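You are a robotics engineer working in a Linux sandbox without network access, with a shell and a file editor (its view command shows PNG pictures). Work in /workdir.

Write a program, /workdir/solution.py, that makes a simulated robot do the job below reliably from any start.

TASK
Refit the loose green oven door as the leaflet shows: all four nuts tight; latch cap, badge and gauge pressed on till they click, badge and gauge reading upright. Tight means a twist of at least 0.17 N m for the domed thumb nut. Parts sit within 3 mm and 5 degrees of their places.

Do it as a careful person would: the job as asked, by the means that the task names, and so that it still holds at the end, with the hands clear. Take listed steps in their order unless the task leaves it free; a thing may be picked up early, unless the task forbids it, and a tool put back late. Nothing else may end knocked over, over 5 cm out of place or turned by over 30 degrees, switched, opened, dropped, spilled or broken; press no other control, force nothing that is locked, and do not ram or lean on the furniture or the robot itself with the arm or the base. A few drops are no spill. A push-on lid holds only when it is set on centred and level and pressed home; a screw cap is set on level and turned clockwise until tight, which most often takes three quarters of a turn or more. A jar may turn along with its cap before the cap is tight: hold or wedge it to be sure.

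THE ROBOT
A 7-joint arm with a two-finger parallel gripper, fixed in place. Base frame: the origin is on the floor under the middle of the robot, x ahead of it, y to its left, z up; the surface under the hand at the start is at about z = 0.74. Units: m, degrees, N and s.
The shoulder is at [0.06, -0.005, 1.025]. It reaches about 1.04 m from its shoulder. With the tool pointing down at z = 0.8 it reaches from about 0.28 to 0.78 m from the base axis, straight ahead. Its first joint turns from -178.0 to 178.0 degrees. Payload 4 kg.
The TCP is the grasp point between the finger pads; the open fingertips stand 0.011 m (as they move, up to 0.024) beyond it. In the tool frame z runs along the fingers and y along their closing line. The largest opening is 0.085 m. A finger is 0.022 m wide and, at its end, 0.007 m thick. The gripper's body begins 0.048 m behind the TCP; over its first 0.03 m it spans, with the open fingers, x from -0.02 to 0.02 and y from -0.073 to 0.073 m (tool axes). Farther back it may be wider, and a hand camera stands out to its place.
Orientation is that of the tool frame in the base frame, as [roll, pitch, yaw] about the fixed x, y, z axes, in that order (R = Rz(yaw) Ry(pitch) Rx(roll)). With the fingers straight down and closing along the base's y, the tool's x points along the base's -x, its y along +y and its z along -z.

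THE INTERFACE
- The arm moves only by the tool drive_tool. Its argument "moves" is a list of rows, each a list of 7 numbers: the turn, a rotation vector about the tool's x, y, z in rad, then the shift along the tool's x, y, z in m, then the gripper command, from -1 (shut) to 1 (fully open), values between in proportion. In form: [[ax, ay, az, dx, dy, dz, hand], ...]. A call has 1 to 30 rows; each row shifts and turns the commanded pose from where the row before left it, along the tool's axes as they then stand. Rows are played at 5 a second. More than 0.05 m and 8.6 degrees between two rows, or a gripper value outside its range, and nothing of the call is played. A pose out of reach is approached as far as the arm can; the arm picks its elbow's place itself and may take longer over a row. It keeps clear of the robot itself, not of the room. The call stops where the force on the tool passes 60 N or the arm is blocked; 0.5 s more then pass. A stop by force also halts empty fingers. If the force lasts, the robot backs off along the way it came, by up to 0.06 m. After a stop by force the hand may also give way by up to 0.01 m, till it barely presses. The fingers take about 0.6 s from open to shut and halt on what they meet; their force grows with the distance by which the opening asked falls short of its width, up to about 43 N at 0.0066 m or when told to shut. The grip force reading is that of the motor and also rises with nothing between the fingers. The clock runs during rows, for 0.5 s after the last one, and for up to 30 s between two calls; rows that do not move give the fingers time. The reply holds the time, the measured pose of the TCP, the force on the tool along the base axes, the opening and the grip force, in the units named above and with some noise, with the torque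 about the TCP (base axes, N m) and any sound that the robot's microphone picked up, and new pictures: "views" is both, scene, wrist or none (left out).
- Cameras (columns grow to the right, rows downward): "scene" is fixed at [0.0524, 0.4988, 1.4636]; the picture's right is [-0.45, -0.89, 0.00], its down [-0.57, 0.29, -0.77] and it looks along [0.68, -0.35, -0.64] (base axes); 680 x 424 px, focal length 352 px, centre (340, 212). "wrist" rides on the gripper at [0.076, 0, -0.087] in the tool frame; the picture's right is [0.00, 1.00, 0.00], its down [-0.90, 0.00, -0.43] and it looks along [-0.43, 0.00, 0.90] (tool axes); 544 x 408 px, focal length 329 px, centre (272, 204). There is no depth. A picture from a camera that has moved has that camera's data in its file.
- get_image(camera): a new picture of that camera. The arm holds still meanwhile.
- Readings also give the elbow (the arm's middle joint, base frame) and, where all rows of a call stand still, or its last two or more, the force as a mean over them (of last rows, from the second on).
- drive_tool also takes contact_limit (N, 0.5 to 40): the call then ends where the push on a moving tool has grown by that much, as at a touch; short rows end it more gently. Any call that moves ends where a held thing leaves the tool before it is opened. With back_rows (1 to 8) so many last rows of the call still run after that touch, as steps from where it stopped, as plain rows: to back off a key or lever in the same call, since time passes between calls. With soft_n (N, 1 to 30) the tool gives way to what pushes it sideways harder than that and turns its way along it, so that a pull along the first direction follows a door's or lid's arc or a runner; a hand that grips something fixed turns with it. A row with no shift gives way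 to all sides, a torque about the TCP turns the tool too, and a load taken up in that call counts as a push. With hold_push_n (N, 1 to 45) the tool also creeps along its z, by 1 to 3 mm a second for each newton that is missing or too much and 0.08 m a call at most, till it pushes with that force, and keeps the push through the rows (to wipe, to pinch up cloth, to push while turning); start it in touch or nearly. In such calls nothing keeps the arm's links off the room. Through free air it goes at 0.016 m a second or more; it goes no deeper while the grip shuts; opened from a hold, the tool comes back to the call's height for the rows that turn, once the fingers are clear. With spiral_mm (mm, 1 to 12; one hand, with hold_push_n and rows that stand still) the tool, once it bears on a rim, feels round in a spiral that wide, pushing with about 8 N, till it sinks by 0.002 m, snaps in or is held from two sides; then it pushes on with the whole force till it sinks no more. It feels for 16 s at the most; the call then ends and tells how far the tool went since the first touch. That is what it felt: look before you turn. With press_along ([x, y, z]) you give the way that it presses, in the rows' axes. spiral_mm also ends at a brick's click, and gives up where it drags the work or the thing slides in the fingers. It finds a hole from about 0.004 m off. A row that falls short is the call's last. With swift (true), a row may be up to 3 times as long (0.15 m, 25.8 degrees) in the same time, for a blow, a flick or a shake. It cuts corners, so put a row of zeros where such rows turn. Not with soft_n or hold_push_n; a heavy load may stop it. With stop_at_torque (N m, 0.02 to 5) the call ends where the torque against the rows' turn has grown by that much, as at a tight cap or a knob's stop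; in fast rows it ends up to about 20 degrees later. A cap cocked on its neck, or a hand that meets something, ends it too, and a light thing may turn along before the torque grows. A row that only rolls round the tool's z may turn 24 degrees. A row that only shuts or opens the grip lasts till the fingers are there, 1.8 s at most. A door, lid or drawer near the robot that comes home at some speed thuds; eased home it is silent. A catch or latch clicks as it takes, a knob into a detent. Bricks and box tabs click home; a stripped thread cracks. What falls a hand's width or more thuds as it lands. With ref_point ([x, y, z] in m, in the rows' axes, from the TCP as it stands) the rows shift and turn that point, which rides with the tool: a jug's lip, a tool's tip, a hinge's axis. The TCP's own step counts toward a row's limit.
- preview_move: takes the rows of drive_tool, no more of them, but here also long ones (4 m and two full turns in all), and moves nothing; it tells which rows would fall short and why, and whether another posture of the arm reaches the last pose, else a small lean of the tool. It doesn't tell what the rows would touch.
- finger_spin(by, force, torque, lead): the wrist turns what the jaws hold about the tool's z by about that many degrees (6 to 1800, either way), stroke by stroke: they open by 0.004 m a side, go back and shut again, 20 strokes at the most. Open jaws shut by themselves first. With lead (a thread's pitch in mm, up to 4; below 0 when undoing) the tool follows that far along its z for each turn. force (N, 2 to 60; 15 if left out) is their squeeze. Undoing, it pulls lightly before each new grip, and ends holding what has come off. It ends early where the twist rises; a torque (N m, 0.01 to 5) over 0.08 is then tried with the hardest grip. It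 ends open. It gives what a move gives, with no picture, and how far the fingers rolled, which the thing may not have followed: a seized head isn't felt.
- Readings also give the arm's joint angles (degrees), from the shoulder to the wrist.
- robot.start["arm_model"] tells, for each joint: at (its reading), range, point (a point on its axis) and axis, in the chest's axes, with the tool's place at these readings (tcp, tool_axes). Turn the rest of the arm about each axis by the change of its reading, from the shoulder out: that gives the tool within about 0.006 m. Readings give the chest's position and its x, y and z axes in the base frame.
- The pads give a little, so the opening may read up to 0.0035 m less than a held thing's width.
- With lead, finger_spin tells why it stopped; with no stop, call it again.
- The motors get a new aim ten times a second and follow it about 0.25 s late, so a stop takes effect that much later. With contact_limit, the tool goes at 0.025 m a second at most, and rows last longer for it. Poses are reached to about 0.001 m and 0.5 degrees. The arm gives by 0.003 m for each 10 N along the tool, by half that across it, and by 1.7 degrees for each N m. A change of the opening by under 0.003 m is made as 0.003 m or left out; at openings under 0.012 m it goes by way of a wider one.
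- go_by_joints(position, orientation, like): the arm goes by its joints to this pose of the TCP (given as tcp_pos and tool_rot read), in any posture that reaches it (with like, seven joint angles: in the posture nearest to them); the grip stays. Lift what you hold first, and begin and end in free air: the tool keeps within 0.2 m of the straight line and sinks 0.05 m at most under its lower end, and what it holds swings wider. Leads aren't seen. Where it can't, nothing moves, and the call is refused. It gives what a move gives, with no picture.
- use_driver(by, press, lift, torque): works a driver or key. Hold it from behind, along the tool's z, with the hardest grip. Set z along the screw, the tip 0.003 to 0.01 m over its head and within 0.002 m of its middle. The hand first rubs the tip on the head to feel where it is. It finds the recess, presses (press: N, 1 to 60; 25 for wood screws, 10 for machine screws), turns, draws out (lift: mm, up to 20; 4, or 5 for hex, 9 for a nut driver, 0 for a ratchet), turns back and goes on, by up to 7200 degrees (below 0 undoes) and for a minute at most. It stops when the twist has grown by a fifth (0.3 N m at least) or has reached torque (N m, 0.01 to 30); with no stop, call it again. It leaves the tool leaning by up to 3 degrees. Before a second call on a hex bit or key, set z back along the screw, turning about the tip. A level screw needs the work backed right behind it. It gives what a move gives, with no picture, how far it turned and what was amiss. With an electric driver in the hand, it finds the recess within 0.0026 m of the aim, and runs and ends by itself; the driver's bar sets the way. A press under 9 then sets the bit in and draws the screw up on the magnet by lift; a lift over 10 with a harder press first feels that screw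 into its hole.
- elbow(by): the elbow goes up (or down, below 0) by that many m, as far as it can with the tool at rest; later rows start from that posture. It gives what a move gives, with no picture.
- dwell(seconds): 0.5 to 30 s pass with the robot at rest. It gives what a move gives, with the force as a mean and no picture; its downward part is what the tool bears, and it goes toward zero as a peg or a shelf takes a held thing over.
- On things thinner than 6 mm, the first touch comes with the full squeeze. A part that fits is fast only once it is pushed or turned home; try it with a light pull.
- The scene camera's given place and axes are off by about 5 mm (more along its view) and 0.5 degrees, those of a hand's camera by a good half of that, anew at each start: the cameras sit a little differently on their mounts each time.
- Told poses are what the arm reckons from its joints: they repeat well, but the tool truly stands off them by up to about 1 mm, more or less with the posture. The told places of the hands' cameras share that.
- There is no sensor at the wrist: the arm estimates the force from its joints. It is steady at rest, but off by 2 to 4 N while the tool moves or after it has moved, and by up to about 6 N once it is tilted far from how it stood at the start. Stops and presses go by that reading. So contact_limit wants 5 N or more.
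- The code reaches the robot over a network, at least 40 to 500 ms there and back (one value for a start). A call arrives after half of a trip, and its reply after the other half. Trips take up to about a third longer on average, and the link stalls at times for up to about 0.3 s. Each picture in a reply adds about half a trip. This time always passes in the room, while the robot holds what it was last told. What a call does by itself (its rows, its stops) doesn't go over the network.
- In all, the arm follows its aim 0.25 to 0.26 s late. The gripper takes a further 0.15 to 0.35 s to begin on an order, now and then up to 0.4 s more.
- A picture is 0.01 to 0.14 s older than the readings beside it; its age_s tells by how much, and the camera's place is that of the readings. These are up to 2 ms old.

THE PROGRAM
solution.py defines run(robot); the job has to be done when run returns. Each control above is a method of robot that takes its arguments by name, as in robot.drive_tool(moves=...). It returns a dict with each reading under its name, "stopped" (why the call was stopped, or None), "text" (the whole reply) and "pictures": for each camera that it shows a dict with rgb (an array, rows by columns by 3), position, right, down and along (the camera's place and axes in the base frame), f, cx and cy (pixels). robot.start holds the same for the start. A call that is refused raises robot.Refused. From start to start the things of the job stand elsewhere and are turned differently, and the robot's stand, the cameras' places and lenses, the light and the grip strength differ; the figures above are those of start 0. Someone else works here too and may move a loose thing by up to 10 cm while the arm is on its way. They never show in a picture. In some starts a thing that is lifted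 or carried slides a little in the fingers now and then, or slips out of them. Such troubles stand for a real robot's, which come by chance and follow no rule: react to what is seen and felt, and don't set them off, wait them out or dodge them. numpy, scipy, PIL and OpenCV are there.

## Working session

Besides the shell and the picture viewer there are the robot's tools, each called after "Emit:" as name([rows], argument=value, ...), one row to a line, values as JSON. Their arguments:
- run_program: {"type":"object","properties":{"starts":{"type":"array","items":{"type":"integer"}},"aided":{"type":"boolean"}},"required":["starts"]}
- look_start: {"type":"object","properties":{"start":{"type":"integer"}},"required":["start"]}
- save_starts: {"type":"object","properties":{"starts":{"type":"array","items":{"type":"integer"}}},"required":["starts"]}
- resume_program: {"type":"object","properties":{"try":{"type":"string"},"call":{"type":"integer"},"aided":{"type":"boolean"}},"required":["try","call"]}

Start 0 reads:
t: 0.0
tcp_pos: [0.5146, -0.1734, 1.0069]
tool_rot: [-179.9, 0.0, 180.0]
force: [0.0, 0.0, 0.0]
ft_torque: [0.0, 0.0, 0.0]
grip_width: 0.0853
grip_force: 0.0
joint angles: [3.4, 28.9, 39.6, 81.1, -18.4, 76.6, -143.0]
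elbow: [0.2671, 0.0051, 1.391]
chest position: [-0.0001, -0.0002, 1.0249]
chest axes: [[1.0, 0.0, 0.0], [0.0, 1.0, 0.0], [0.0, 0.0, 1.0]]
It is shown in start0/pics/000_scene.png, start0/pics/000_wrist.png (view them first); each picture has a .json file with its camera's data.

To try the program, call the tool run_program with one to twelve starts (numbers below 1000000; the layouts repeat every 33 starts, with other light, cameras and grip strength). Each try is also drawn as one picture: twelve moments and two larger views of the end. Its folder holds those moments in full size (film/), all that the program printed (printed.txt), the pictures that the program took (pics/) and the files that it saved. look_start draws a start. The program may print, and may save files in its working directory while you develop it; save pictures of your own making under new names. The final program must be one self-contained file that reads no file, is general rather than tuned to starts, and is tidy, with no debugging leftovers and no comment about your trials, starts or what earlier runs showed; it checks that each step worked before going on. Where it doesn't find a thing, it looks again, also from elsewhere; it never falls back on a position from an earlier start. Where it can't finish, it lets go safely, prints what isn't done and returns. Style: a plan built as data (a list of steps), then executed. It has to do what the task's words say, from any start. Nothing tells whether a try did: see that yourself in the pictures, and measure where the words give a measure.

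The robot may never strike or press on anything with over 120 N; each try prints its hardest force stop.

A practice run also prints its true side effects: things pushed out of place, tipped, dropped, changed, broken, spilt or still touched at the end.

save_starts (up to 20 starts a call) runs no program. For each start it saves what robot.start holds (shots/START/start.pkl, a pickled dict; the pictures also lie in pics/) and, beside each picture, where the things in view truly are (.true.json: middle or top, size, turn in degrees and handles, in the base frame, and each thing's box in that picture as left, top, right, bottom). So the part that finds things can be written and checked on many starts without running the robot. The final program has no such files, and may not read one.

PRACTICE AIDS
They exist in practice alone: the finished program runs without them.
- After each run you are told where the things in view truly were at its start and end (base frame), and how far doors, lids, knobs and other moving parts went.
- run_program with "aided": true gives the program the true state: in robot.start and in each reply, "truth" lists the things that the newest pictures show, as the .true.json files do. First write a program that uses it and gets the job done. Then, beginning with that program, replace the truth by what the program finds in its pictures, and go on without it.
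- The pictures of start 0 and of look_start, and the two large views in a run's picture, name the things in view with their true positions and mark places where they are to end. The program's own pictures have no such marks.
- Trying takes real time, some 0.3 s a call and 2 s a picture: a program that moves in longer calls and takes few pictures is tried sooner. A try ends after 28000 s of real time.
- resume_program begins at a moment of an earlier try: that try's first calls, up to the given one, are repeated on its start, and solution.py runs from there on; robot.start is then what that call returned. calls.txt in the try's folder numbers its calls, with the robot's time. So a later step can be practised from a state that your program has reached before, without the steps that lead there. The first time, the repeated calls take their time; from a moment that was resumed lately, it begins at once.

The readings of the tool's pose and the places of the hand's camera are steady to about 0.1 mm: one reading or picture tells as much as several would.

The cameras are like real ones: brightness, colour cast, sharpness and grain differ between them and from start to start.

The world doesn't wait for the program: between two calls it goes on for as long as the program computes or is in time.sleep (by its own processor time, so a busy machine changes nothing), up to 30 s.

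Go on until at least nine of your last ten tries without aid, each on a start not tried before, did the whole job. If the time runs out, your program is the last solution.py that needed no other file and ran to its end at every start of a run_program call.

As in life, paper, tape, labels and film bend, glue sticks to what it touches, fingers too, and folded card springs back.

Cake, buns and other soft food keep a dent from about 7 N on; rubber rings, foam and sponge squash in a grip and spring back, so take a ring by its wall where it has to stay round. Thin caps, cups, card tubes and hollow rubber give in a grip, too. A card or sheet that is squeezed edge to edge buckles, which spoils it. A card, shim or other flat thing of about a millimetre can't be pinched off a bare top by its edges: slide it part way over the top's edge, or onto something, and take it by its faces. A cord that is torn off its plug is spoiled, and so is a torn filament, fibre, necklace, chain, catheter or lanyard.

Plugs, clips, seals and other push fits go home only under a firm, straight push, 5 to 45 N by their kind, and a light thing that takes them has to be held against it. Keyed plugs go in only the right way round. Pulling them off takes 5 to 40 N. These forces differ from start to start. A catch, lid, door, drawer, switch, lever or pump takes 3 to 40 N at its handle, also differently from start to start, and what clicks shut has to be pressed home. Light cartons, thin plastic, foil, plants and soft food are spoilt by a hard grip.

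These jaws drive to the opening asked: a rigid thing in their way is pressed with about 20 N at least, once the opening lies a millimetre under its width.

```bash
cd /workdir; ls -laR . | head -50; cat start0/pics/*.json; nproc; free -g; python3 -c "import cv2, scipy, numpy; print(cv2.__version__, scipy.__version__, numpy.__version__)"; pip list 2>/dev/null
```

```text
.:
total 16
drwxr-xr-x  4 agent agent 4096 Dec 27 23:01 .
drwxr-xr-x 22 root  root  4096 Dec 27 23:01 ..
drwxr-xr-x  2 agent agent 4096 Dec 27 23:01 pics
drwxr-xr-x  3 agent agent 4096 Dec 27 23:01 start0

./pics:
total 8
drwxr-xr-x 2 agent agent 4096 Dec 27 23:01 .
drwxr-xr-x 4 agent agent 4096 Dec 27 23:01 ..

./start0:
total 12
drwxr-xr-x 3 agent agent 4096 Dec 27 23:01 .
drwxr-xr-x 4 agent agent 4096 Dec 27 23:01 ..
drwxr-xr-x 2 agent agent 4096 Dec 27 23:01 pics

./start0/pics:
total 648
drwxr-xr-x 2 agent agent   4096 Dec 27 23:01 .
drwxr-xr-x 3 agent agent   4096 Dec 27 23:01 ..
-rw-r--r-- 1 agent agent    199 Jan  1  1970 000_scene.json
-rw-r--r-- 1 agent agent 399386 Jan  1  1970 000_scene.png
-rw-r--r-- 1 agent agent    197 Jan  1  1970 000_wrist.json
-rw-r--r-- 1 agent agent 242315 Jan  1  1970 000_wrist.png
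{"position": [0.0524, 0.4988, 1.4636], "right": [-0.4515, -0.8923, 0.0], "down": [-0.5743, 0.2906, -0.7653], "along": [0.6829, -0.3455, -0.6436], "f": 352.5, "cx": 340.0, "cy": 212.0, "age_s": 0.024}{"position": [0.4385, -0.1731, 1.0925], "right": [-0.0018, 1.0, -0.002], "down": [0.9029, 0.0026, 0.4299], "along": [0.4299, -0.0011, -0.9029], "f": 329.1, "cx": 272.0, "cy": 204.0, "age_s": 0.038}2
               total        used        free      shared  buff/cache   available
Mem:               3           0           3           0           0           3
Swap:              0           0           0
4.12.0 1.16.1 2.3.5
```

View /workdir/start0/pics/000_scene.png

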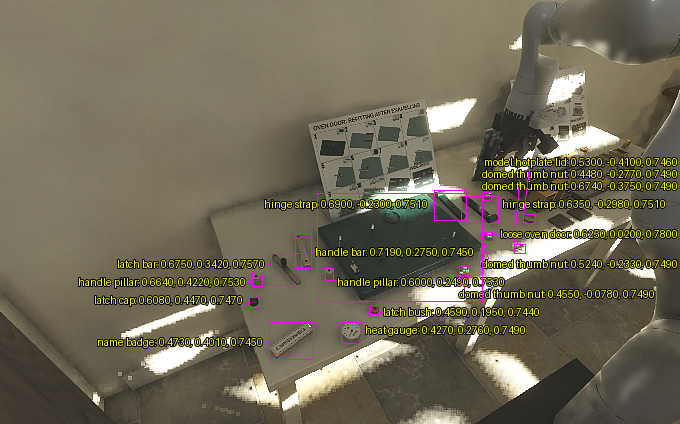

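View /workdir/start0/pics/000_wrist.png

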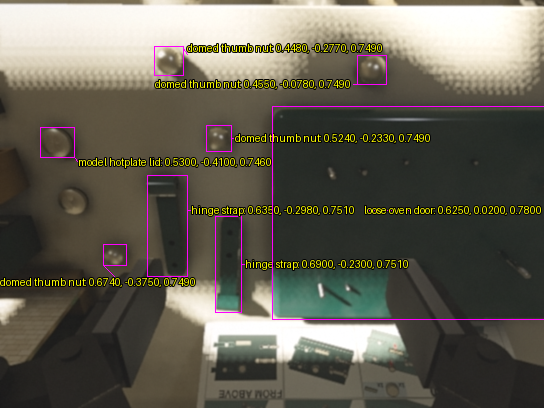

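Emit:
save_starts(starts=[0,1,2,3,4,5,6,7,8,9,10,11,12,13,14,15,16,17,18,19])

```text
shots/0: start.pkl, pics/000_scene.true.json, pics/000_wrist.true.json
shots/1: start.pkl, pics/000_scene.true.json, pics/000_wrist.true.json
shots/2: start.pkl, pics/000_scene.true.json, pics/000_wrist.true.json
shots/3: start.pkl, pics/000_scene.true.json, pics/000_wrist.true.json
shots/4: start.pkl, pics/000_scene.true.json, pics/000_wrist.true.json
shots/5: start.pkl, pics/000_scene.true.json, pics/000_wrist.true.json
shots/6: start.pkl, pics/000_scene.true.json, pics/000_wrist.true.json
shots/7: start.pkl, pics/000_scene.true.json, pics/000_wrist.true.json
shots/8: start.pkl, pics/000_scene.true.json, pics/000_wrist.true.json
shots/9: start.pkl, pics/000_scene.true.json, pics/000_wrist.true.json
shots/10: start.pkl, pics/000_scene.true.json, pics/000_wrist.true.json
shots/11: start.pkl, pics/000_scene.true.json, pics/000_wrist.true.json
shots/12: start.pkl, pics/000_scene.true.json, pics/000_wrist.true.json
shots/13: start.pkl, pics/000_scene.true.json, pics/000_wrist.true.json
shots/14: start.pkl, pics/000_scene.true.json, pics/000_wrist.true.json
shots/15: start.pkl, pics/000_scene.true.json, pics/000_wrist.true.json
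shots/16: start.pkl, pics/000_scene.true.json, pics/000_wrist.true.json
shots/17: start.pkl, pics/000_scene.true.json, pics/000_wrist.true.json
shots/18: start.pkl, pics/000_scene.true.json, pics/000_wrist.true.json
shots/19: start.pkl, pics/000_scene.true.json, pics/000_wrist.true.json
```

Emit:
look_start(start=1)

```text
t: 0.0
tcp_pos: [0.456, -0.0611, 1.0704]
tool_rot: [180.0, 0.1, 179.9]
force: [0.0, 0.0, 0.0]
ft_torque: [0.0, 0.0, 0.0]
grip_width: 0.0852
grip_force: 0.2
joint angles: [118.5, -43.5, 79.7, 89.3, 43.1, 97.5, 144.5]
elbow: [0.2052, -0.2461, 1.334]
chest position: [0.0001, 0.0002, 1.0247]
chest axes: [[1.0, 0.0, 0.0], [0.0, 1.0, 0.0], [0.0, 0.0, 1.0]]
pictures: runs/002_start1/pics/000_scene.png, runs/002_start1/pics/000_wrist.png
```

```bash
cd /workdir; ls -R shots/0; cat shots/0/pics/000_scene.true.json; echo; cat shots/0/pics/000_wrist.true.json; python3 -c "
import pickle
d=pickle.load(open('shots/0/start.pkl','rb'))
for k,v in d.items():
    if k=='pictures':
        for c,p in v.items(): print(c,{a:(b if a!='rgb' else b.shape) for a,b in p.items()})
    else: print(k,v)
"
```

```text
shots/0:
pics
start.pkl

shots/0/pics:
000_scene.json
000_scene.png
000_scene.true.json
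000_wrist.json
000_wrist.png
000_wrist.true.json
{"time_s": 0.0, "things": [{"name": "hinge strap", "centre": [0.69, -0.23, 0.751], "size": [0.138, 0.03, 0.022], "yaw": -5.0, "tilt": 0, "foot_top_z": [0.74, 0.762], "box": [434, 190, 466, 220]}, {"name": "hinge strap", "centre": [0.635, -0.298, 0.751], "size": [0.138, 0.03, 0.022], "yaw": 180.0, "tilt": 0, "foot_top_z": [0.74, 0.762], "box": [461, 196, 498, 223]}, {"name": "handle pillar", "centre": [0.664, 0.422, 0.753], "size": [0.02, 0.019, 0.026], "yaw": -58.0, "tilt": 0, "foot_top_z": [0.74, 0.766], "box": [252, 273, 262, 286]}, {"name": "handle pillar", "centre": [0.6, 0.249, 0.753], "size": [0.02, 0.019, 0.026], "yaw": 4.0, "tilt": 0, "foot_top_z": [0.74, 0.766], "box": [325, 268, 333, 280]}, {"name": "handle bar", "centre": [0.719, 0.275, 0.745], "size": [0.132, 0.02, 0.011], "yaw": -10.0, "tilt": 0, "foot_top_z": [0.74, 0.751], "box": [295, 233, 311, 268]}, {"name": "latch bush", "centre": [0.459, 0.195, 0.744], "size": [0.022, 0.021, 0.008], "yaw": -121.0, "tilt": 0, "foot_top_z": [0.74, 0.748], "box": [370, 305, 379, 314]}, {"name": "latch bar", "centre": [0.675, 0.342, 0.757], "size": [0.13, 0.016, 0.034], "yaw": 13.0, "tilt": 0, "foot_top_z": [0.74, 0.774], "box": [271, 253, 301, 285]}, {"name": "domed thumb nut", "centre": [0.524, -0.233, 0.749], "size": [0.025, 0.024, 0.018], "yaw": -4.0, "tilt": 0, "foot_top_z": [0.74, 0.758], "box": [483, 232, 493, 241]}, {"name": "domed thumb nut", "centre": [0.674, -0.375, 0.749], "size": [0.025, 0.024, 0.018], "yaw": -114.0, "tilt": 0, "foot_top_z": [0.74, 0.758], "box": [483, 192, 491, 200]}, {"name": "domed thumb nut", "centre": [0.455, -0.078, 0.749], "size": [0.025, 0.024, 0.018], "yaw": -13.0, "tilt": 0, "foot_top_z": [0.74, 0.758], "box": [459, 266, 469, 276]}, {"name":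 "domed thumb nut", "centre": [0.448, -0.277, 0.749], "size": [0.025, 0.024, 0.018], "yaw": 170.0, "tilt": 0, "foot_top_z": [0.74, 0.758], "box": [514, 244, 525, 253]}, {"name": "latch cap", "centre": [0.608, 0.447, 0.747], "size": [0.022, 0.022, 0.015], "yaw": 7.0, "tilt": 0, "foot_top_z": [0.74, 0.755], "box": [249, 297, 259, 307]}, {"name": "name badge", "centre": [0.473, 0.401, 0.745], "size": [0.1, 0.028, 0.01], "yaw": -76.0, "tilt": 0, "foot_top_z": [0.74, 0.75], "box": [269, 322, 313, 359]}, {"name": "heat gauge", "centre": [0.427, 0.276, 0.749], "size": [0.044, 0.044, 0.018], "yaw": -66.0, "tilt": 0, "foot_top_z": [0.74, 0.758], "box": [341, 322, 361, 343]}, {"name": "loose oven door", "centre": [0.625, 0.02, 0.78], "size": [0.39, 0.27, 0.08], "yaw": -90.0, "tilt": 0, "foot_top_z": [0.74, 0.82], "box": [317, 193, 482, 301]}, {"name": "model hotplate lid", "centre": [0.53, -0.41, 0.746], "size": [0.031, 0.031, 0.011], "yaw": -88.0, "tilt": 0, "foot_top_z": [0.74, 0.751], "box": [523, 214, 535, 223]}]}
{"time_s": 0.0, "things": [{"name": "hinge strap", "centre": [0.69, -0.23, 0.751], "size": [0.138, 0.03, 0.022], "yaw": -5.0, "tilt": 0, "foot_top_z": [0.74, 0.762], "box": [215, 216, 241, 312]}, {"name": "hinge strap", "centre": [0.635, -0.298, 0.751], "size": [0.138, 0.03, 0.022], "yaw": 180.0, "tilt": 0, "foot_top_z": [0.74, 0.762], "box": [147, 175, 187, 276]}, {"name": "handle pillar", "centre": [0.664, 0.422, 0.753], "size": [0.02, 0.019, 0.026], "yaw": -58.0, "tilt": 0, "foot_top_z": [0.74, 0.766]}, {"name": "handle pillar", "centre": [0.6, 0.249, 0.753], "size": [0.02, 0.019, 0.026], "yaw": 4.0, "tilt": 0, "foot_top_z": [0.74, 0.766]}, {"name": "handle bar", "centre": [0.719, 0.275, 0.745], "size": [0.132, 0.02, 0.011], "yaw": -10.0, "tilt": 0, "foot_top_z":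 [0.74, 0.751]}, {"name": "latch bush", "centre": [0.459, 0.195, 0.744], "size": [0.022, 0.021, 0.008], "yaw": -121.0, "tilt": 0, "foot_top_z": [0.74, 0.748]}, {"name": "latch bar", "centre": [0.675, 0.342, 0.757], "size": [0.13, 0.016, 0.034], "yaw": 13.0, "tilt": 0, "foot_top_z": [0.74, 0.774]}, {"name": "domed thumb nut", "centre": [0.524, -0.233, 0.749], "size": [0.025, 0.024, 0.018], "yaw": -4.0, "tilt": 0, "foot_top_z": [0.74, 0.758], "box": [206, 125, 231, 151]}, {"name": "domed thumb nut", "centre": [0.674, -0.375, 0.749], "size": [0.025, 0.024, 0.018], "yaw": -114.0, "tilt": 0, "foot_top_z": [0.74, 0.758], "box": [103, 244, 126, 265]}, {"name": "domed thumb nut", "centre": [0.455, -0.078, 0.749], "size": [0.025, 0.024, 0.018], "yaw": -13.0, "tilt": 0, "foot_top_z": [0.74, 0.758], "box": [357, 55, 386, 84]}, {"name": "domed thumb nut", "centre": [0.448, -0.277, 0.749], "size": [0.025, 0.024, 0.018], "yaw": 170.0, "tilt": 0, "foot_top_z": [0.74, 0.758], "box": [154, 46, 183, 75]}, {"name": "latch cap", "centre": [0.608, 0.447, 0.747], "size": [0.022, 0.022, 0.015], "yaw": 7.0, "tilt": 0, "foot_top_z": [0.74, 0.755]}, {"name": "name badge", "centre": [0.473, 0.401, 0.745], "size": [0.1, 0.028, 0.01], "yaw": -76.0, "tilt": 0, "foot_top_z": [0.74, 0.75]}, {"name": "heat gauge", "centre": [0.427, 0.276, 0.749], "size": [0.044, 0.044, 0.018], "yaw": -66.0, "tilt": 0, "foot_top_z": [0.74, 0.758]}, {"name": "loose oven door", "centre": [0.625, 0.02, 0.78], "size": [0.39, 0.27, 0.08], "yaw": -90.0, "tilt": 0, "foot_top_z": [0.74, 0.82], "box": [272, 106, 544, 319]}, {"name": "model hotplate lid", "centre": [0.53, -0.41, 0.746], "size": [0.031, 0.031, 0.011], "yaw": -88.0, "tilt": 0, "foot_top_z": [0.74, 0.751], "box": [40, 127, 74, 157]}]}stopped None
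text t: 0.0
tcp_pos: [0.5146, -0.1734, 1.0069]
tool_rot: [-179.9, 0.0, 180.0]
force: [0.0, 0.0, 0.0]
ft_torque: [0.0, 0.0, 0.0]
grip_width: 0.0853
grip_force: 0.0
joint angles: [3.4, 28.9, 39.6, 81.1, -18.4, 76.6, -143.0]
elbow: [0.2671, 0.0051, 1.391]
chest position: [-0.0001, -0.0002, 1.0249]
chest axes: [[1.0, 0.0, 0.0], [0.0, 1.0, 0.0], [0.0, 0.0, 1.0]]
t 0.0
tcp_pos [0.5146, -0.1734, 1.0069]
tool_rot [-179.9, 0.0, 180.0]
force [0.0, 0.0, 0.0]
ft_torque [0.0, 0.0, 0.0]
grip_width 0.0853
grip_force 0.0
joint angles [3.4, 28.9, 39.6, 81.1, -18.4, 76.6, -143.0]
elbow [0.2671, 0.0051, 1.391]
chest position [-0.0001, -0.0002, 1.0249]
chest axes [[1.0, 0.0, 0.0], [0.0, 1.0, 0.0], [0.0, 0.0, 1.0]]
scene {'position': array([0.0524, 0.4988, 1.4636]), 'right': array([-0.4515, -0.8923,  0.    ]), 'down': array([-0.5743,  0.2906, -0.7653]), 'along': array([ 0.6829, -0.3455, -0.6436]), 'f': 352.5, 'cx': 340.0, 'cy': 212.0, 'age_s': 0.024, 'rgb': (424, 680, 3)}
wrist {'position': array([ 0.4385, -0.1731,  1.0925]), 'right': array([-0.0018,  1.    , -0.002 ]), 'down': array([0.9029, 0.0026, 0.4299]), 'along': array([ 0.4299, -0.0011, -0.9029]), 'f': 329.1, 'cx': 272.0, 'cy': 204.0, 'age_s': 0.038, 'rgb': (408, 544, 3)}
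arm_model {'at': [3.38, 28.9, 39.63, 81.05, -18.42, 76.59, -143.0], 'range': [[-175.0, 175.0], [-126.0, 126.0], [-175.0, 175.0], [2.0, 145.0], [-175.0, 175.0], [-117.0, 117.0], [-175.0, 175.0]], 'point': [[0.06, 0.0, -0.1284], [0.0603, -0.0054, 0.0], [0.1622, -0.0057, 0.1842], [0.2669, 0.0054, 0.3664], [0.4322, -0.1115, 0.3162], [0.5146, -0.1734, 0.2917], [0.5147, -0.1734, 0.1242]], 'axis': [[0.0, 0.0, 1.0], [-0.0589, 0.9983, 0.0], [-0.4824, -0.0285, -0.8755], [0.512, 0.8018, -0.3082], [-0.7771, 0.5852, 0.2315], [0.6014, 0.7989, -0.0009], [0.0002, 0.0009, 1.0]], 'slides': [False, False, False, False, False, False, False], 'tcp': [0.5146, -0.1735, -0.0178], 'tool_axes': [[-1.0, -0.0005, 0.0002], [-0.0005, 1.0, -0.0009], [-0.0002, -0.0009, -1.0]]}
```

View /workdir/runs/002_start1/pics/000_scene.png

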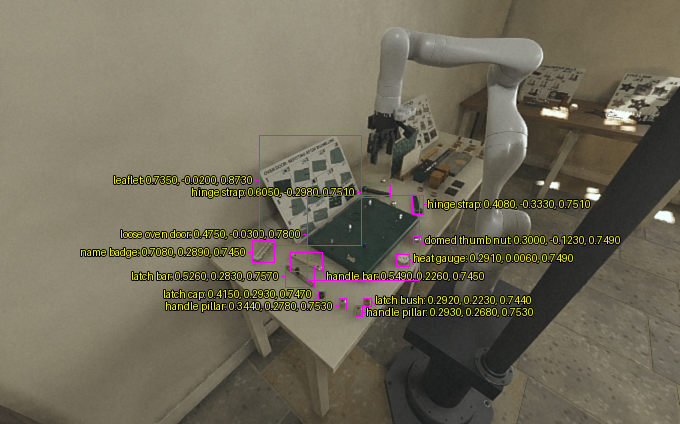

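View /workdir/runs/002_start1/pics/000_wrist.png

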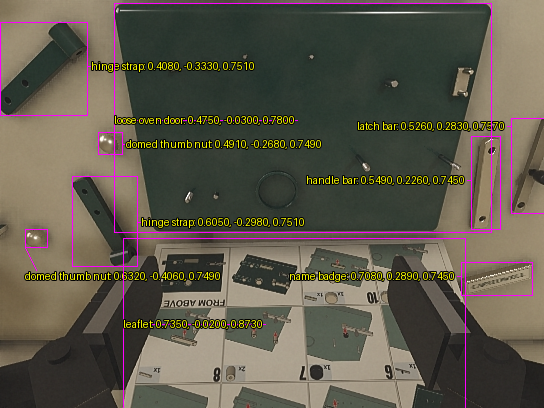

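```bash
cd /workdir; mkdir -p tmp; cat > tmp/mont.py <<'E'
import cv2, numpy as np, json
for cam in ['scene','wrist']:
    for k in range(2):
        ims=[]
        for s in range(k*9,k*9+9):
            im=cv2.imread(f'shots/{s}/pics/000_{cam}.png')
            cv2.putText(im,str(s),(5,25),0,0.8,(0,255,255),2)
            ims.append(im)
        cv2.imwrite(f'tmp/m_{cam}{k}.png',np.vstack([np.hstack(ims[i*3:i*3+3]) for i in range(3)]))
E
python3 tmp/mont.py
python3 - <<'E'
import json,pickle
for s in range(20):
    d=pickle.load(open(f'/workdir/shots/{s}/start.pkl','rb'))
    th={}
    for c in ['scene','wrist']:
        for t in json.load(open(f'/workdir/shots/{s}/pics/000_{c}.true.json'))['things']:
            th[(t['name'],tuple(t['centre']))]=t
    print('---',s,d['tcp_pos'],d['tool_rot'],d['chest position'],d['pictures']['wrist']['f'],d['pictures']['scene']['f'],d['pictures']['scene']['position'])
    for k,t in th.items(): print('   ',t['name'],t['centre'],t['size'],t['yaw'],t['tilt'])
E
```

```text
--- 0 [0.5146, -0.1734, 1.0069] [-179.9, 0.0, 180.0] [-0.0001, -0.0002, 1.0249] 329.1 352.5 [0.0524 0.4988 1.4636]
    hinge strap [0.69, -0.23, 0.751] [0.138, 0.03, 0.022] -5.0 0
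    hinge strap [0.635, -0.298, 0.751] [0.138, 0.03, 0.022] 180.0 0
    handle pillar [0.664, 0.422, 0.753] [0.02, 0.019, 0.026] -58.0 0
    handle pillar [0.6, 0.249, 0.753] [0.02, 0.019, 0.026] 4.0 0
    handle bar [0.719, 0.275, 0.745] [0.132, 0.02, 0.011] -10.0 0
    latch bush [0.459, 0.195, 0.744] [0.022, 0.021, 0.008] -121.0 0
    latch bar [0.675, 0.342, 0.757] [0.13, 0.016, 0.034] 13.0 0
    domed thumb nut [0.524, -0.233, 0.749] [0.025, 0.024, 0.018] -4.0 0
    domed thumb nut [0.674, -0.375, 0.749] [0.025, 0.024, 0.018] -114.0 0
    domed thumb nut [0.455, -0.078, 0.749] [0.025, 0.024, 0.018] -13.0 0
    domed thumb nut [0.448, -0.277, 0.749] [0.025, 0.024, 0.018] 170.0 0
    latch cap [0.608, 0.447, 0.747] [0.022, 0.022, 0.015] 7.0 0
    name badge [0.473, 0.401, 0.745] [0.1, 0.028, 0.01] -76.0 0
    heat gauge [0.427, 0.276, 0.749] [0.044, 0.044, 0.018] -66.0 0
    loose oven door [0.625, 0.02, 0.78] [0.39, 0.27, 0.08] -90.0 0
    model hotplate lid [0.53, -0.41, 0.746] [0.031, 0.031, 0.011] -88.0 0
--- 1 [0.456, -0.0611, 1.0704] [180.0, 0.1, 179.9] [0.0001, 0.0002, 1.0247] 329.1 267.8 [0.0517 0.6478 1.4643]
    hinge strap [0.408, -0.333, 0.751] [0.138, 0.03, 0.022] 126.0 0
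    hinge strap [0.605, -0.298, 0.751] [0.138, 0.03, 0.022] 17.0 0
    handle pillar [0.344, 0.278, 0.753] [0.02, 0.019, 0.026] -140.0 0
    handle pillar [0.293, 0.268, 0.753] [0.02, 0.019, 0.026] 150.0 0
    handle bar [0.549, 0.226, 0.745] [0.132, 0.02, 0.011] -171.0 0
    latch bush [0.292, 0.223, 0.744] [0.022, 0.021, 0.008] -121.0 0
    latch bar [0.526, 0.283, 0.757] [0.13, 0.016, 0.034] 0.0 0
    domed thumb nut [0.3, -0.123, 0.749] [0.025, 0.024, 0.018] -50.0 0
    domed thumb nut [0.491, -0.268, 0.749] [0.025, 0.024, 0.018] -9.0 0
    domed thumb nut [0.632, -0.406, 0.749] [0.025, 0.024, 0.018] 69.0 0
    latch cap [0.415, 0.293, 0.747] [0.022, 0.022, 0.015] -110.0 0
    name badge [0.708, 0.289, 0.745] [0.1, 0.028, 0.01] 109.0 0
    heat gauge [0.291, 0.006, 0.749] [0.044, 0.044, 0.018] -60.0 0
    loose oven door [0.475, -0.03, 0.78] [0.39, 0.27, 0.08] -90.0 0
    leaflet [0.735, -0.02, 0.873] [0.42, 0.193, 0.265] -89.0 0
--- 2 [0.4755, -0.1212, 1.0314] [180.0, 0.0, 180.0] [0.0, -0.0001, 1.0247] 329.1 288.5 [0.0517 0.6481 1.4635]
    hinge strap [0.551, -0.193, 0.751] [0.138, 0.03, 0.022] -16.0 0
    hinge strap [0.433, -0.258, 0.751] [0.138, 0.03, 0.022] 80.0 0
    handle pillar [0.688, 0.421, 0.753] [0.02, 0.019, 0.026] -38.0 0
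    handle pillar [0.387, 0.349, 0.753] [0.02, 0.019, 0.026] -175.0 0
    handle bar [0.621, 0.319, 0.745] [0.132, 0.02, 0.011] 8.0 0
    latch bush [0.33, 0.328, 0.744] [0.022, 0.021, 0.008] 80.0 0
    latch bar [0.335, 0.434, 0.757] [0.13, 0.016, 0.034] 11.0 0
    domed thumb nut [0.31, 0.077, 0.749] [0.025, 0.024, 0.018] 174.0 0
    domed thumb nut [0.373, -0.173, 0.749] [0.025, 0.024, 0.018] -126.0 0
    domed thumb nut [0.52, -0.312, 0.749] [0.025, 0.024, 0.018] -145.0 0
    domed thumb nut [0.297, -0.126, 0.749] [0.025, 0.024, 0.018] 17.0 0
    latch cap [0.291, 0.253, 0.747] [0.022, 0.022, 0.015] 19.0 0
    name badge [0.523, 0.398, 0.745] [0.1, 0.028, 0.01] 17.0 0
    heat gauge [0.445, 0.469, 0.749] [0.044, 0.044, 0.018] -102.0 0
    loose oven door [0.475, 0.07, 0.78] [0.39, 0.27, 0.08] -90.0 0
    model hotplate lid [0.45, -0.36, 0.746] [0.031, 0.031, 0.011] -87.0 0
--- 3 [0.0414, 0.4462, 1.0927] [180.0, 0.0, 179.9] [-0.0001, -0.0, 1.0247] 329.1 284.1 [0.0505 0.6483 1.3034]
    hinge strap [0.721, 0.207, 0.751] [0.138, 0.03, 0.022] -127.0 0
    hinge strap [0.668, 0.046, 0.751] [0.138, 0.03, 0.022] 36.0 0
    handle pillar [0.151, 0.423, 0.753] [0.02, 0.019, 0.026] -155.0 0
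    handle pillar [0.375, 0.745, 0.753] [0.02, 0.019, 0.026] 140.0 0
    handle bar [0.261, 0.503, 0.745] [0.132, 0.02, 0.011] 36.0 0
    latch bush [0.043, 0.46, 0.744] [0.022, 0.021, 0.008] 100.0 0
    latch bar [0.244, 0.555, 0.757] [0.13, 0.016, 0.034] 41.0 0
    domed thumb nut [0.465, 0.039, 0.749] [0.025, 0.024, 0.018] -45.0 0
    domed thumb nut [0.592, 0.065, 0.749] [0.025, 0.024, 0.018] 86.0 0
    domed thumb nut [0.258, 0.224, 0.749] [0.025, 0.024, 0.018] -164.0 0
    domed thumb nut [0.601, 0.145, 0.749] [0.025, 0.024, 0.018] -158.0 0
    latch cap [0.12, 0.504, 0.747] [0.022, 0.022, 0.015] -23.0 0
    name badge [0.188, 0.626, 0.745] [0.1, 0.028, 0.01] 87.0 0
    heat gauge [0.119, 0.37, 0.749] [0.044, 0.044, 0.018] 177.0 0
--- 4 [0.3659, -0.2781, 1.0782] [-180.0, -0.1, 179.9] [0.0001, -0.0001, 1.0249] 329.1 333.3 [0.2217 0.4979 1.3037]
    hinge strap [0.547, -0.277, 0.751] [0.138, 0.03, 0.022] 14.0 0
    hinge strap [0.689, -0.387, 0.751] [0.138, 0.03, 0.022] -176.0 0
    handle pillar [0.398, 0.054, 0.753] [0.02, 0.019, 0.026] 56.0 0
    handle pillar [0.478, 0.378, 0.753] [0.02, 0.019, 0.026] -39.0 0
    handle bar [0.536, 0.212, 0.745] [0.132, 0.02, 0.011] -179.0 0
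    latch bush [0.528, 0.27, 0.744] [0.022, 0.021, 0.008] -7.0 0
    latch bar [0.7, 0.232, 0.757] [0.13, 0.016, 0.034] 29.0 0
    domed thumb nut [0.54, -0.386, 0.749] [0.025, 0.024, 0.018] -107.0 0
    domed thumb nut [0.398, -0.205, 0.749] [0.025, 0.024, 0.018] -29.0 0
    domed thumb nut [0.49, -0.402, 0.749] [0.025, 0.024, 0.018] 173.0 0
    domed thumb nut [0.39, -0.152, 0.749] [0.025, 0.024, 0.018] 33.0 0
    latch cap [0.652, 0.357, 0.747] [0.022, 0.022, 0.015] -119.0 0
    name badge [0.826, 0.364, 0.745] [0.1, 0.028, 0.01] 118.0 0
    heat gauge [0.471, 0.313, 0.749] [0.044, 0.044, 0.018] -119.0 0
    model hotplate lid [0.48, -0.46, 0.746] [0.031, 0.031, 0.011] -88.0 0
    model hotplate lid [0.55, -0.46, 0.746] [0.031, 0.031, 0.011] -87.0 0
--- 5 [0.3627, 0.2822, 1.0888] [180.0, 0.0, -179.9] [-0.0001, 0.0001, 1.0247] 329.1 227.3 [0.0518 0.6488 1.3037]
    hinge strap [0.71, 0.226, 0.751] [0.138, 0.03, 0.022] 53.0 0
    hinge strap [0.53, 0.126, 0.751] [0.138, 0.03, 0.022] 49.0 0
    handle pillar [0.213, 0.721, 0.753] [0.02, 0.019, 0.026] -151.0 0
    handle pillar [0.16, 0.719, 0.753] [0.02, 0.019, 0.026] -128.0 0
    handle bar [0.235, 0.553, 0.745] [0.132, 0.02, 0.011] 55.0 0
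    latch bush [0.143, 0.429, 0.744] [0.022, 0.021, 0.008] -102.0 0
    latch bar [0.236, 0.643, 0.757] [0.13, 0.016, 0.034] 53.0 0
    domed thumb nut [0.647, 0.131, 0.749] [0.025, 0.024, 0.018] 28.0 0
    domed thumb nut [0.837, 0.248, 0.749] [0.025, 0.024, 0.018] -165.0 0
    domed thumb nut [0.587, 0.069, 0.749] [0.025, 0.024, 0.018] 43.0 0
    domed thumb nut [0.326, 0.222, 0.749] [0.025, 0.024, 0.018] 64.0 0
    latch cap [0.122, 0.568, 0.747] [0.022, 0.022, 0.015] 165.0 0
    name badge [0.284, 0.784, 0.745] [0.1, 0.028, 0.01] 138.0 0
    heat gauge [0.065, 0.467, 0.749] [0.044, 0.044, 0.018] 47.0 0
    loose oven door [0.428, 0.385, 0.78] [0.39, 0.27, 0.08] -45.0 0
--- 6 [0.4594, 0.0234, 1.0829] [179.9, 0.0, 179.9] [0.0002, -0.0, 1.0248] 329.1 273.3 [0.0516 0.499  1.4634]
    hinge strap [0.571, 0.193, 0.751] [0.138, 0.03, 0.022] -144.0 0
    hinge strap [0.721, 0.211, 0.751] [0.138, 0.03, 0.022] -126.0 0
    handle pillar [0.067, 0.533, 0.753] [0.02, 0.019, 0.026] -73.0 0
    handle pillar [0.135, 0.433, 0.753] [0.02, 0.019, 0.026] 153.0 0
    handle bar [0.205, 0.509, 0.745] [0.132, 0.02, 0.011] -128.0 0
    latch bush [0.15, 0.684, 0.744] [0.022, 0.021, 0.008] 26.0 0
    latch bar [0.215, 0.632, 0.757] [0.13, 0.016, 0.034] 46.0 0
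    domed thumb nut [0.553, -0.041, 0.749] [0.025, 0.024, 0.018] 164.0 0
    domed thumb nut [0.665, 0.248, 0.749] [0.025, 0.024, 0.018] -108.0 0
    domed thumb nut [0.529, 0.034, 0.749] [0.025, 0.024, 0.018] 151.0 0
    domed thumb nut [0.571, 0.089, 0.749] [0.025, 0.024, 0.018] 21.0 0
    latch cap [0.291, 0.207, 0.747] [0.022, 0.022, 0.015] -167.0 0
    name badge [0.298, 0.717, 0.745] [0.1, 0.028, 0.01] -41.0 0
    heat gauge [0.249, 0.816, 0.749] [0.044, 0.044, 0.018] -100.0 0
    model hotplate lid [0.629, -0.021, 0.746] [0.031, 0.031, 0.011] -43.0 0
    model hotplate lid [0.679, 0.028, 0.746] [0.031, 0.031, 0.011] -42.0 0
--- 7 [0.3408, -0.3086, 1.0542] [180.0, 0.0, -180.0] [0.0001, -0.0001, 1.0248] 329.1 227.3 [0.2226 0.4987 1.3039]
    hinge strap [0.484, -0.267, 0.751] [0.138, 0.03, 0.022] 3.0 0
    hinge strap [0.448, -0.4, 0.751] [0.138, 0.03, 0.022] 5.0 0
    handle pillar [0.345, 0.266, 0.753] [0.02, 0.019, 0.026] -15.0 0
    handle pillar [0.285, 0.252, 0.753] [0.02, 0.019, 0.026] 146.0 0
    handle bar [0.398, 0.311, 0.745] [0.132, 0.02, 0.011] -99.0 0
    latch bush [0.276, 0.201, 0.744] [0.022, 0.021, 0.008] 100.0 0
    latch bar [0.498, 0.233, 0.757] [0.13, 0.016, 0.034] 38.0 0
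    domed thumb nut [0.302, -0.272, 0.749] [0.025, 0.024, 0.018] -153.0 0
    domed thumb nut [0.343, -0.379, 0.749] [0.025, 0.024, 0.018] -70.0 0
    domed thumb nut [0.305, -0.323, 0.749] [0.025, 0.024, 0.018] 150.0 0
    domed thumb nut [0.593, -0.382, 0.749] [0.025, 0.024, 0.018] 73.0 0
    latch cap [0.254, -0.047, 0.747] [0.022, 0.022, 0.015] 161.0 0
    name badge [0.698, 0.305, 0.745] [0.1, 0.028, 0.01] -20.0 0
    heat gauge [0.245, 0.114, 0.749] [0.044, 0.044, 0.018] -159.0 0
    model hotplate lid [0.33, -0.46, 0.746] [0.031, 0.031, 0.011] -88.0 0
    model hotplate lid [0.4, -0.46, 0.746] [0.031, 0.031, 0.011] -87.0 0
--- 8 [0.4486, 0.295, 1.0685] [179.9, 0.2, -179.9] [0.0001, -0.0001, 1.0248] 329.1 247.9 [ 0.4018 -0.4985  1.4639]
    hinge strap [0.33, -0.236, 0.751] [0.138, 0.03, 0.022] -43.0 0
    hinge strap [0.446, -0.245, 0.751] [0.138, 0.03, 0.022] 89.0 0
    handle pillar [0.297, 0.129, 0.753] [0.02, 0.019, 0.026] 177.0 0
    handle pillar [0.408, 0.363, 0.753] [0.02, 0.019, 0.026] -59.0 0
    handle bar [0.48, 0.312, 0.745] [0.132, 0.02, 0.011] -10.0 0
    latch bush [0.309, 0.235, 0.744] [0.022, 0.021, 0.008] -160.0 0
    latch bar [0.536, 0.359, 0.757] [0.13, 0.016, 0.034] -1.0 0
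    domed thumb nut [0.731, -0.243, 0.749] [0.025, 0.024, 0.018] 159.0 0
    domed thumb nut [0.644, -0.281, 0.749] [0.025, 0.024, 0.018] -27.0 0
    domed thumb nut [0.6, -0.162, 0.749] [0.025, 0.024, 0.018] 162.0 0
    domed thumb nut [0.31, -0.001, 0.749] [0.025, 0.024, 0.018] 146.0 0
    latch cap [0.346, 0.455, 0.747] [0.022, 0.022, 0.015] 2.0 0
    name badge [0.646, 0.443, 0.745] [0.1, 0.028, 0.01] 159.0 0
    heat gauge [0.329, 0.375, 0.749] [0.044, 0.044, 0.018] 106.0 0
    loose oven door [0.475, 0.07, 0.78] [0.39, 0.27, 0.08] -90.0 0
    leaflet [0.743, 0.119, 0.873] [0.42, 0.193, 0.265] -90.0 0
--- 9 [-0.0119, 0.4598, 1.0461] [-179.9, -0.1, -179.9] [-0.0001, 0.0, 1.025] 329.1 227.3 [0.3997 0.6496 1.4625]
    hinge strap [0.679, 0.226, 0.751] [0.138, 0.03, 0.022] 52.0 0
    hinge strap [0.754, 0.15, 0.751] [0.138, 0.03, 0.022] 115.0 0
    handle pillar [0.235, 0.5, 0.753] [0.02, 0.019, 0.026] -12.0 0
    handle pillar [0.327, 0.823, 0.753] [0.02, 0.019, 0.026] -94.0 0
    handle bar [0.423, 0.625, 0.745] [0.132, 0.02, 0.011] 45.0 0
    latch bush [0.259, 0.7, 0.744] [0.022, 0.021, 0.008] -30.0 0
    latch bar [0.231, 0.591, 0.757] [0.13, 0.016, 0.034] 21.0 0
    domed thumb nut [0.603, 0.106, 0.749] [0.025, 0.024, 0.018] 131.0 0
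    domed thumb nut [0.444, 0.123, 0.749] [0.025, 0.024, 0.018] 161.0 0
    domed thumb nut [0.713, 0.09, 0.749] [0.025, 0.024, 0.018] 165.0 0
    domed thumb nut [0.536, 0.067, 0.749] [0.025, 0.024, 0.018] -6.0 0
    latch cap [0.23, 0.319, 0.747] [0.022, 0.022, 0.015] 16.0 0
    name badge [0.107, 0.501, 0.745] [0.1, 0.028, 0.01] 46.0 0
    heat gauge [0.046, 0.541, 0.749] [0.044, 0.044, 0.018] 96.0 0
--- 10 [0.4281, -0.083, 1.0943] [180.0, 0.0, 180.0] [-0.0002, -0.0, 1.0248] 329.1 290.9 [ 0.2218 -0.4982  1.304 ]
    hinge strap [0.472, -0.39, 0.751] [0.138, 0.03, 0.022] 150.0 0
    hinge strap [0.681, -0.399, 0.751] [0.138, 0.03, 0.022] 65.0 0
    handle pillar [0.375, 0.162, 0.753] [0.02, 0.019, 0.026] -85.0 0
    handle pillar [0.424, 0.206, 0.753] [0.02, 0.019, 0.026] -140.0 0
    handle bar [0.652, 0.284, 0.745] [0.132, 0.02, 0.011] 79.0 0
    latch bush [0.263, 0.141, 0.744] [0.022, 0.021, 0.008] 1.0 0
    latch bar [0.552, 0.258, 0.757] [0.13, 0.016, 0.034] 25.0 0
    domed thumb nut [0.256, -0.322, 0.749] [0.025, 0.024, 0.018] -180.0 0
    domed thumb nut [0.456, -0.304, 0.749] [0.025, 0.024, 0.018] -95.0 0
    domed thumb nut [0.23, -0.13, 0.749] [0.025, 0.024, 0.018] 3.0 0
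    domed thumb nut [0.324, -0.411, 0.749] [0.025, 0.024, 0.018] 7.0 0
    latch cap [0.328, 0.264, 0.747] [0.022, 0.022, 0.015] 155.0 0
    name badge [0.55, 0.179, 0.745] [0.1, 0.028, 0.01] 177.0 0
    heat gauge [0.558, 0.335, 0.749] [0.044, 0.044, 0.018] -87.0 0
    loose oven door [0.425, -0.08, 0.78] [0.39, 0.27, 0.08] -90.0 0
    leaflet [0.695, -0.091, 0.873] [0.42, 0.193, 0.265] -91.0 0
--- 11 [0.0429, 0.3737, 1.0942] [180.0, 0.0, -180.0] [-0.0, 0.0, 1.0249] 329.1 227.3 [0.0509 0.6486 1.3029]
    hinge strap [0.636, 0.295, 0.751] [0.138, 0.03, 0.022] 30.0 0
    hinge strap [0.77, 0.271, 0.751] [0.138, 0.03, 0.022] -140.0 0
    handle pillar [0.298, 0.707, 0.753] [0.02, 0.019, 0.026] -12.0 0
    handle pillar [0.158, 0.543, 0.753] [0.02, 0.019, 0.026] -36.0 0
    handle bar [0.273, 0.62, 0.745] [0.132, 0.02, 0.011] 44.0 0
    latch bush [0.2, 0.674, 0.744] [0.022, 0.021, 0.008] 30.0 0
    latch bar [0.104, 0.611, 0.757] [0.13, 0.016, 0.034] 26.0 0
    domed thumb nut [0.25, 0.299, 0.749] [0.025, 0.024, 0.018] 149.0 0
    domed thumb nut [0.578, 0.158, 0.749] [0.025, 0.024, 0.018] 143.0 0
    domed thumb nut [0.53, 0.176, 0.749] [0.025, 0.024, 0.018] -6.0 0
    domed thumb nut [0.463, 0.133, 0.749] [0.025, 0.024, 0.018] 21.0 0
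    latch cap [0.136, 0.441, 0.747] [0.022, 0.022, 0.015] 160.0 0
    name badge [0.259, 0.821, 0.745] [0.1, 0.028, 0.01] 68.0 0
    heat gauge [0.008, 0.612, 0.749] [0.044, 0.044, 0.018] 38.0 0
--- 12 [0.4501, -0.2797, 1.0085] [-180.0, 0.0, -179.9] [-0.0001, 0.0, 1.0249] 329.1 309.1 [0.221  0.4977 1.3035]
    hinge strap [0.51, -0.313, 0.751] [0.138, 0.03, 0.022] 5.0 0
    hinge strap [0.698, -0.382, 0.751] [0.138, 0.03, 0.022] 18.0 0
    handle pillar [0.755, 0.305, 0.753] [0.02, 0.019, 0.026] 52.0 0
    handle pillar [0.391, 0.198, 0.753] [0.02, 0.019, 0.026] 33.0 0
    handle bar [0.674, 0.194, 0.745] [0.132, 0.02, 0.011] 12.0 0
    latch bush [0.41, 0.146, 0.744] [0.022, 0.021, 0.008] 56.0 0
    latch bar [0.526, 0.273, 0.757] [0.13, 0.016, 0.034] -41.0 0
    domed thumb nut [0.378, -0.312, 0.749] [0.025, 0.024, 0.018] -109.0 0
    domed thumb nut [0.579, -0.415, 0.749] [0.025, 0.024, 0.018] 114.0 0
    domed thumb nut [0.309, -0.275, 0.749] [0.025, 0.024, 0.018] -82.0 0
    domed thumb nut [0.315, -0.379, 0.749] [0.025, 0.024, 0.018] 115.0 0
    latch cap [0.307, -0.065, 0.747] [0.022, 0.022, 0.015] -37.0 0
    name badge [0.38, 0.344, 0.745] [0.1, 0.028, 0.01] -168.0 0
    heat gauge [0.298, 0.112, 0.749] [0.044, 0.044, 0.018] 165.0 0
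    loose oven door [0.475, -0.08, 0.78] [0.39, 0.27, 0.08] -90.0 0
    model hotplate lid [0.45, -0.51, 0.746] [0.031, 0.031, 0.011] -87.0 0
--- 13 [0.3679, 0.2764, 1.0674] [-180.0, 0.0, 179.9] [0.0001, -0.0, 1.0248] 329.1 316.0 [0.4005 0.6491 1.4626]
    hinge strap [0.697, 0.274, 0.751] [0.138, 0.03, 0.022] 37.0 0
    hinge strap [0.79, 0.249, 0.751] [0.138, 0.03, 0.022] 44.0 0
    handle pillar [0.275, 0.73, 0.753] [0.02, 0.019, 0.026] -158.0 0
    handle pillar [0.136, 0.644, 0.753] [0.02, 0.019, 0.026] 19.0 0
    handle bar [0.279, 0.603, 0.745] [0.132, 0.02, 0.011] 43.0 0
    latch bush [0.173, 0.485, 0.744] [0.022, 0.021, 0.008] 70.0 0
    latch bar [0.201, 0.668, 0.757] [0.13, 0.016, 0.034] -48.0 0
    domed thumb nut [0.608, -0.004, 0.749] [0.025, 0.024, 0.018] -175.0 0
    domed thumb nut [0.511, 0.058, 0.749] [0.025, 0.024, 0.018] -125.0 0
    domed thumb nut [0.382, 0.181, 0.749] [0.025, 0.024, 0.018] -4.0 0
    domed thumb nut [0.639, 0.057, 0.749] [0.025, 0.024, 0.018] 12.0 0
    latch cap [0.169, 0.549, 0.747] [0.022, 0.022, 0.015] -54.0 0
    name badge [0.343, 0.767, 0.745] [0.1, 0.028, 0.01] 169.0 0
    heat gauge [0.05, 0.535, 0.749] [0.044, 0.044, 0.018] -22.0 0
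    loose oven door [0.428, 0.385, 0.78] [0.39, 0.27, 0.08] -45.0 0
--- 14 [0.4248, 0.319, 1.0821] [179.9, -0.1, 179.8] [0.0, 0.0, 1.0247] 329.1 261.0 [ 0.2213 -0.4982  1.4637]
    hinge strap [0.62, -0.231, 0.751] [0.138, 0.03, 0.022] -125.0 0
    hinge strap [0.347, -0.178, 0.751] [0.138, 0.03, 0.022] -176.0 0
    handle pillar [0.507, 0.511, 0.753] [0.02, 0.019, 0.026] 33.0 0
    handle pillar [0.321, 0.458, 0.753] [0.02, 0.019, 0.026] 77.0 0
    handle bar [0.516, 0.303, 0.745] [0.132, 0.02, 0.011] -5.0 0
    latch bush [0.393, 0.315, 0.744] [0.022, 0.021, 0.008] 168.0 0
    latch bar [0.549, 0.392, 0.757] [0.13, 0.016, 0.034] -8.0 0
    domed thumb nut [0.346, -0.246, 0.749] [0.025, 0.024, 0.018] 65.0 0
    domed thumb nut [0.514, -0.265, 0.749] [0.025, 0.024, 0.018] 81.0 0
    domed thumb nut [0.297, -0.236, 0.749] [0.025, 0.024, 0.018] 120.0 0
    domed thumb nut [0.302, 0.065, 0.749] [0.025, 0.024, 0.018] -122.0 0
    latch cap [0.662, 0.441, 0.747] [0.022, 0.022, 0.015] 63.0 0
    name badge [0.408, 0.389, 0.745] [0.1, 0.028, 0.01] 41.0 0
    heat gauge [0.581, 0.461, 0.749] [0.044, 0.044, 0.018] 172.0 0
    loose oven door [0.475, 0.07, 0.78] [0.39, 0.27, 0.08] -90.0 0
--- 15 [0.4929, -0.2284, 1.0413] [180.0, 0.0, -180.0] [0.0, -0.0001, 1.025] 329.1 289.1 [ 0.0525 -0.649   1.4625]
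    hinge strap [0.395, -0.315, 0.751] [0.138, 0.03, 0.022] 3.0 0
    hinge strap [0.487, -0.404, 0.751] [0.138, 0.03, 0.022] 7.0 0
    handle pillar [0.243, -0.088, 0.753] [0.02, 0.019, 0.026] 84.0 0
    handle pillar [0.487, 0.319, 0.753] [0.02, 0.019, 0.026] -31.0 0
    handle bar [0.501, 0.17, 0.745] [0.132, 0.02, 0.011] -1.0 0
    latch bush [0.256, 0.103, 0.744] [0.022, 0.021, 0.008] 92.0 0
    latch bar [0.561, 0.236, 0.757] [0.13, 0.016, 0.034] 15.0 0
    domed thumb nut [0.525, -0.335, 0.749] [0.025, 0.024, 0.018] -42.0 0
    domed thumb nut [0.24, -0.316, 0.749] [0.025, 0.024, 0.018] -104.0 0
    domed thumb nut [0.359, -0.422, 0.749] [0.025, 0.024, 0.018] 97.0 0
    domed thumb nut [0.39, -0.464, 0.749] [0.025, 0.024, 0.018] -176.0 0
    latch cap [0.239, -0.041, 0.747] [0.022, 0.022, 0.015] 124.0 0
    name badge [0.278, 0.178, 0.745] [0.1, 0.028, 0.01] -160.0 0
    heat gauge [0.338, 0.321, 0.749] [0.044, 0.044, 0.018] 168.0 0
    loose oven door [0.425, -0.08, 0.78] [0.39, 0.27, 0.08] -90.0 0
    leaflet [0.694, -0.053, 0.873] [0.42, 0.193, 0.265] -89.0 0
--- 16 [0.375, 0.2659, 1.0674] [180.0, 0.0, 180.0] [-0.0001, 0.0003, 1.0249] 329.1 310.7 [0.0526 0.4991 1.3038]
    hinge strap [0.516, -0.157, 0.751] [0.138, 0.03, 0.022] 2.0 0
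    hinge strap [0.748, -0.192, 0.751] [0.138, 0.03, 0.022] 11.0 0
    handle pillar [0.359, 0.324, 0.753] [0.02, 0.019, 0.026] -92.0 0
    handle pillar [0.352, 0.228, 0.753] [0.02, 0.019, 0.026] -172.0 0
    handle bar [0.56, 0.386, 0.745] [0.132, 0.02, 0.011] -9.0 0
    latch bush [0.414, 0.365, 0.744] [0.022, 0.021, 0.008] 107.0 0
    latch bar [0.526, 0.505, 0.757] [0.13, 0.016, 0.034] -127.0 0
    domed thumb nut [0.606, -0.275, 0.749] [0.025, 0.024, 0.018] -99.0 0
    domed thumb nut [0.382, -0.302, 0.749] [0.025, 0.024, 0.018] 100.0 0
    domed thumb nut [0.511, -0.224, 0.749] [0.025, 0.024, 0.018] 95.0 0
    domed thumb nut [0.388, -0.111, 0.749] [0.025, 0.024, 0.018] 57.0 0
    latch cap [0.635, 0.458, 0.747] [0.022, 0.022, 0.015] -18.0 0
    name badge [0.746, 0.443, 0.745] [0.1, 0.028, 0.01] -105.0 0
    heat gauge [0.426, 0.46, 0.749] [0.044, 0.044, 0.018] 160.0 0
    loose oven door [0.525, 0.12, 0.78] [0.39, 0.27, 0.08] -90.0 0
--- 17 [0.4938, -0.2277, 1.0345] [-179.9, 0.0, 180.0] [0.0001, -0.0, 1.0248] 329.1 300.2 [0.0519 0.6479 1.4638]
    hinge strap [0.615, -0.2, 0.751] [0.138, 0.03, 0.022] -1.0 0
    hinge strap [0.593, -0.272, 0.751] [0.138, 0.03, 0.022] 165.0 0
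    handle pillar [0.406, 0.369, 0.753] [0.02, 0.019, 0.026] -36.0 0
    handle pillar [0.354, 0.389, 0.753] [0.02, 0.019, 0.026] 143.0 0
    handle bar [0.56, 0.333, 0.745] [0.132, 0.02, 0.011] -6.0 0
    latch bush [0.425, 0.417, 0.744] [0.022, 0.021, 0.008] 69.0 0
    latch bar [0.756, 0.403, 0.757] [0.13, 0.016, 0.034] -55.0 0
    domed thumb nut [0.455, -0.278, 0.749] [0.025, 0.024, 0.018] -99.0 0
    domed thumb nut [0.358, -0.109, 0.749] [0.025, 0.024, 0.018] 3.0 0
    domed thumb nut [0.361, 0.067, 0.749] [0.025, 0.024, 0.018] -97.0 0
    domed thumb nut [0.358, -0.047, 0.749] [0.025, 0.024, 0.018] 171.0 0
    latch cap [0.34, 0.486, 0.747] [0.022, 0.022, 0.015] 58.0 0
    name badge [0.52, 0.43, 0.745] [0.1, 0.028, 0.01] -116.0 0
    heat gauge [0.437, 0.316, 0.749] [0.044, 0.044, 0.018] 85.0 0
    model hotplate lid [0.5, -0.36, 0.746] [0.031, 0.031, 0.011] -87.0 0
    model hotplate lid [0.43, -0.36, 0.746] [0.031, 0.031, 0.011] -88.0 0
--- 18 [0.0673, 0.4549, 0.9976] [180.0, 0.0, 180.0] [0.0, -0.0002, 1.0248] 329.1 257.5 [ 0.4005 -0.4966  1.3051]
    hinge strap [0.675, 0.224, 0.751] [0.138, 0.03, 0.022] 38.0 0
    hinge strap [0.848, 0.306, 0.751] [0.138, 0.03, 0.022] 156.0 0
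    handle pillar [0.23, 0.448, 0.753] [0.02, 0.019, 0.026] -96.0 0
    handle pillar [0.172, 0.388, 0.753] [0.02, 0.019, 0.026] -56.0 0
    handle bar [0.312, 0.538, 0.745] [0.132, 0.02, 0.011] -136.0 0
    latch bush [0.177, 0.52, 0.744] [0.022, 0.021, 0.008] 133.0 0
    latch bar [0.361, 0.685, 0.757] [0.13, 0.016, 0.034] 31.0 0
    domed thumb nut [0.631, 0.099, 0.749] [0.025, 0.024, 0.018] 120.0 0
    domed thumb nut [0.774, 0.176, 0.749] [0.025, 0.024, 0.018] -127.0 0
    domed thumb nut [0.529, 0.017, 0.749] [0.025, 0.024, 0.018] 154.0 0
    domed thumb nut [0.664, 0.022, 0.749] [0.025, 0.024, 0.018] 140.0 0
    latch cap [0.109, 0.478, 0.747] [0.022, 0.022, 0.015] -164.0 0
    name badge [0.236, 0.658, 0.745] [0.1, 0.028, 0.01] 123.0 0
    heat gauge [0.142, 0.629, 0.749] [0.044, 0.044, 0.018] -119.0 0
--- 19 [0.3447, 0.3046, 1.0897] [179.9, 0.0, -180.0] [-0.0, -0.0001, 1.0249] 329.1 263.8 [0.05   0.4982 1.4629]
    hinge strap [0.54, -0.166, 0.751] [0.138, 0.03, 0.022] -1.0 0
    hinge strap [0.503, -0.252, 0.751] [0.138, 0.03, 0.022] -28.0 0
    handle pillar [0.54, 0.386, 0.753] [0.02, 0.019, 0.026] -163.0 0
    handle pillar [0.403, 0.359, 0.753] [0.02, 0.019, 0.026] 9.0 0
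    handle bar [0.649, 0.315, 0.745] [0.132, 0.02, 0.011] -11.0 0
    latch bush [0.292, 0.296, 0.744] [0.022, 0.021, 0.008] 173.0 0
    latch bar [0.473, 0.387, 0.757] [0.13, 0.016, 0.034] 89.0 0
    domed thumb nut [0.39, -0.16, 0.749] [0.025, 0.024, 0.018] -105.0 0
    domed thumb nut [0.296, -0.264, 0.749] [0.025, 0.024, 0.018] -30.0 0
    domed thumb nut [0.32, -0.207, 0.749] [0.025, 0.024, 0.018] 21.0 0
    domed thumb nut [0.293, 0.013, 0.749] [0.025, 0.024, 0.018] 131.0 0
    latch cap [0.341, 0.31, 0.747] [0.022, 0.022, 0.015] 75.0 0
    name badge [0.665, 0.433, 0.745] [0.1, 0.028, 0.01] 77.0 0
    heat gauge [0.386, 0.416, 0.749] [0.044, 0.044, 0.018] 53.0 0
    loose oven door [0.475, 0.07, 0.78] [0.39, 0.27, 0.08] -90.0 0
```

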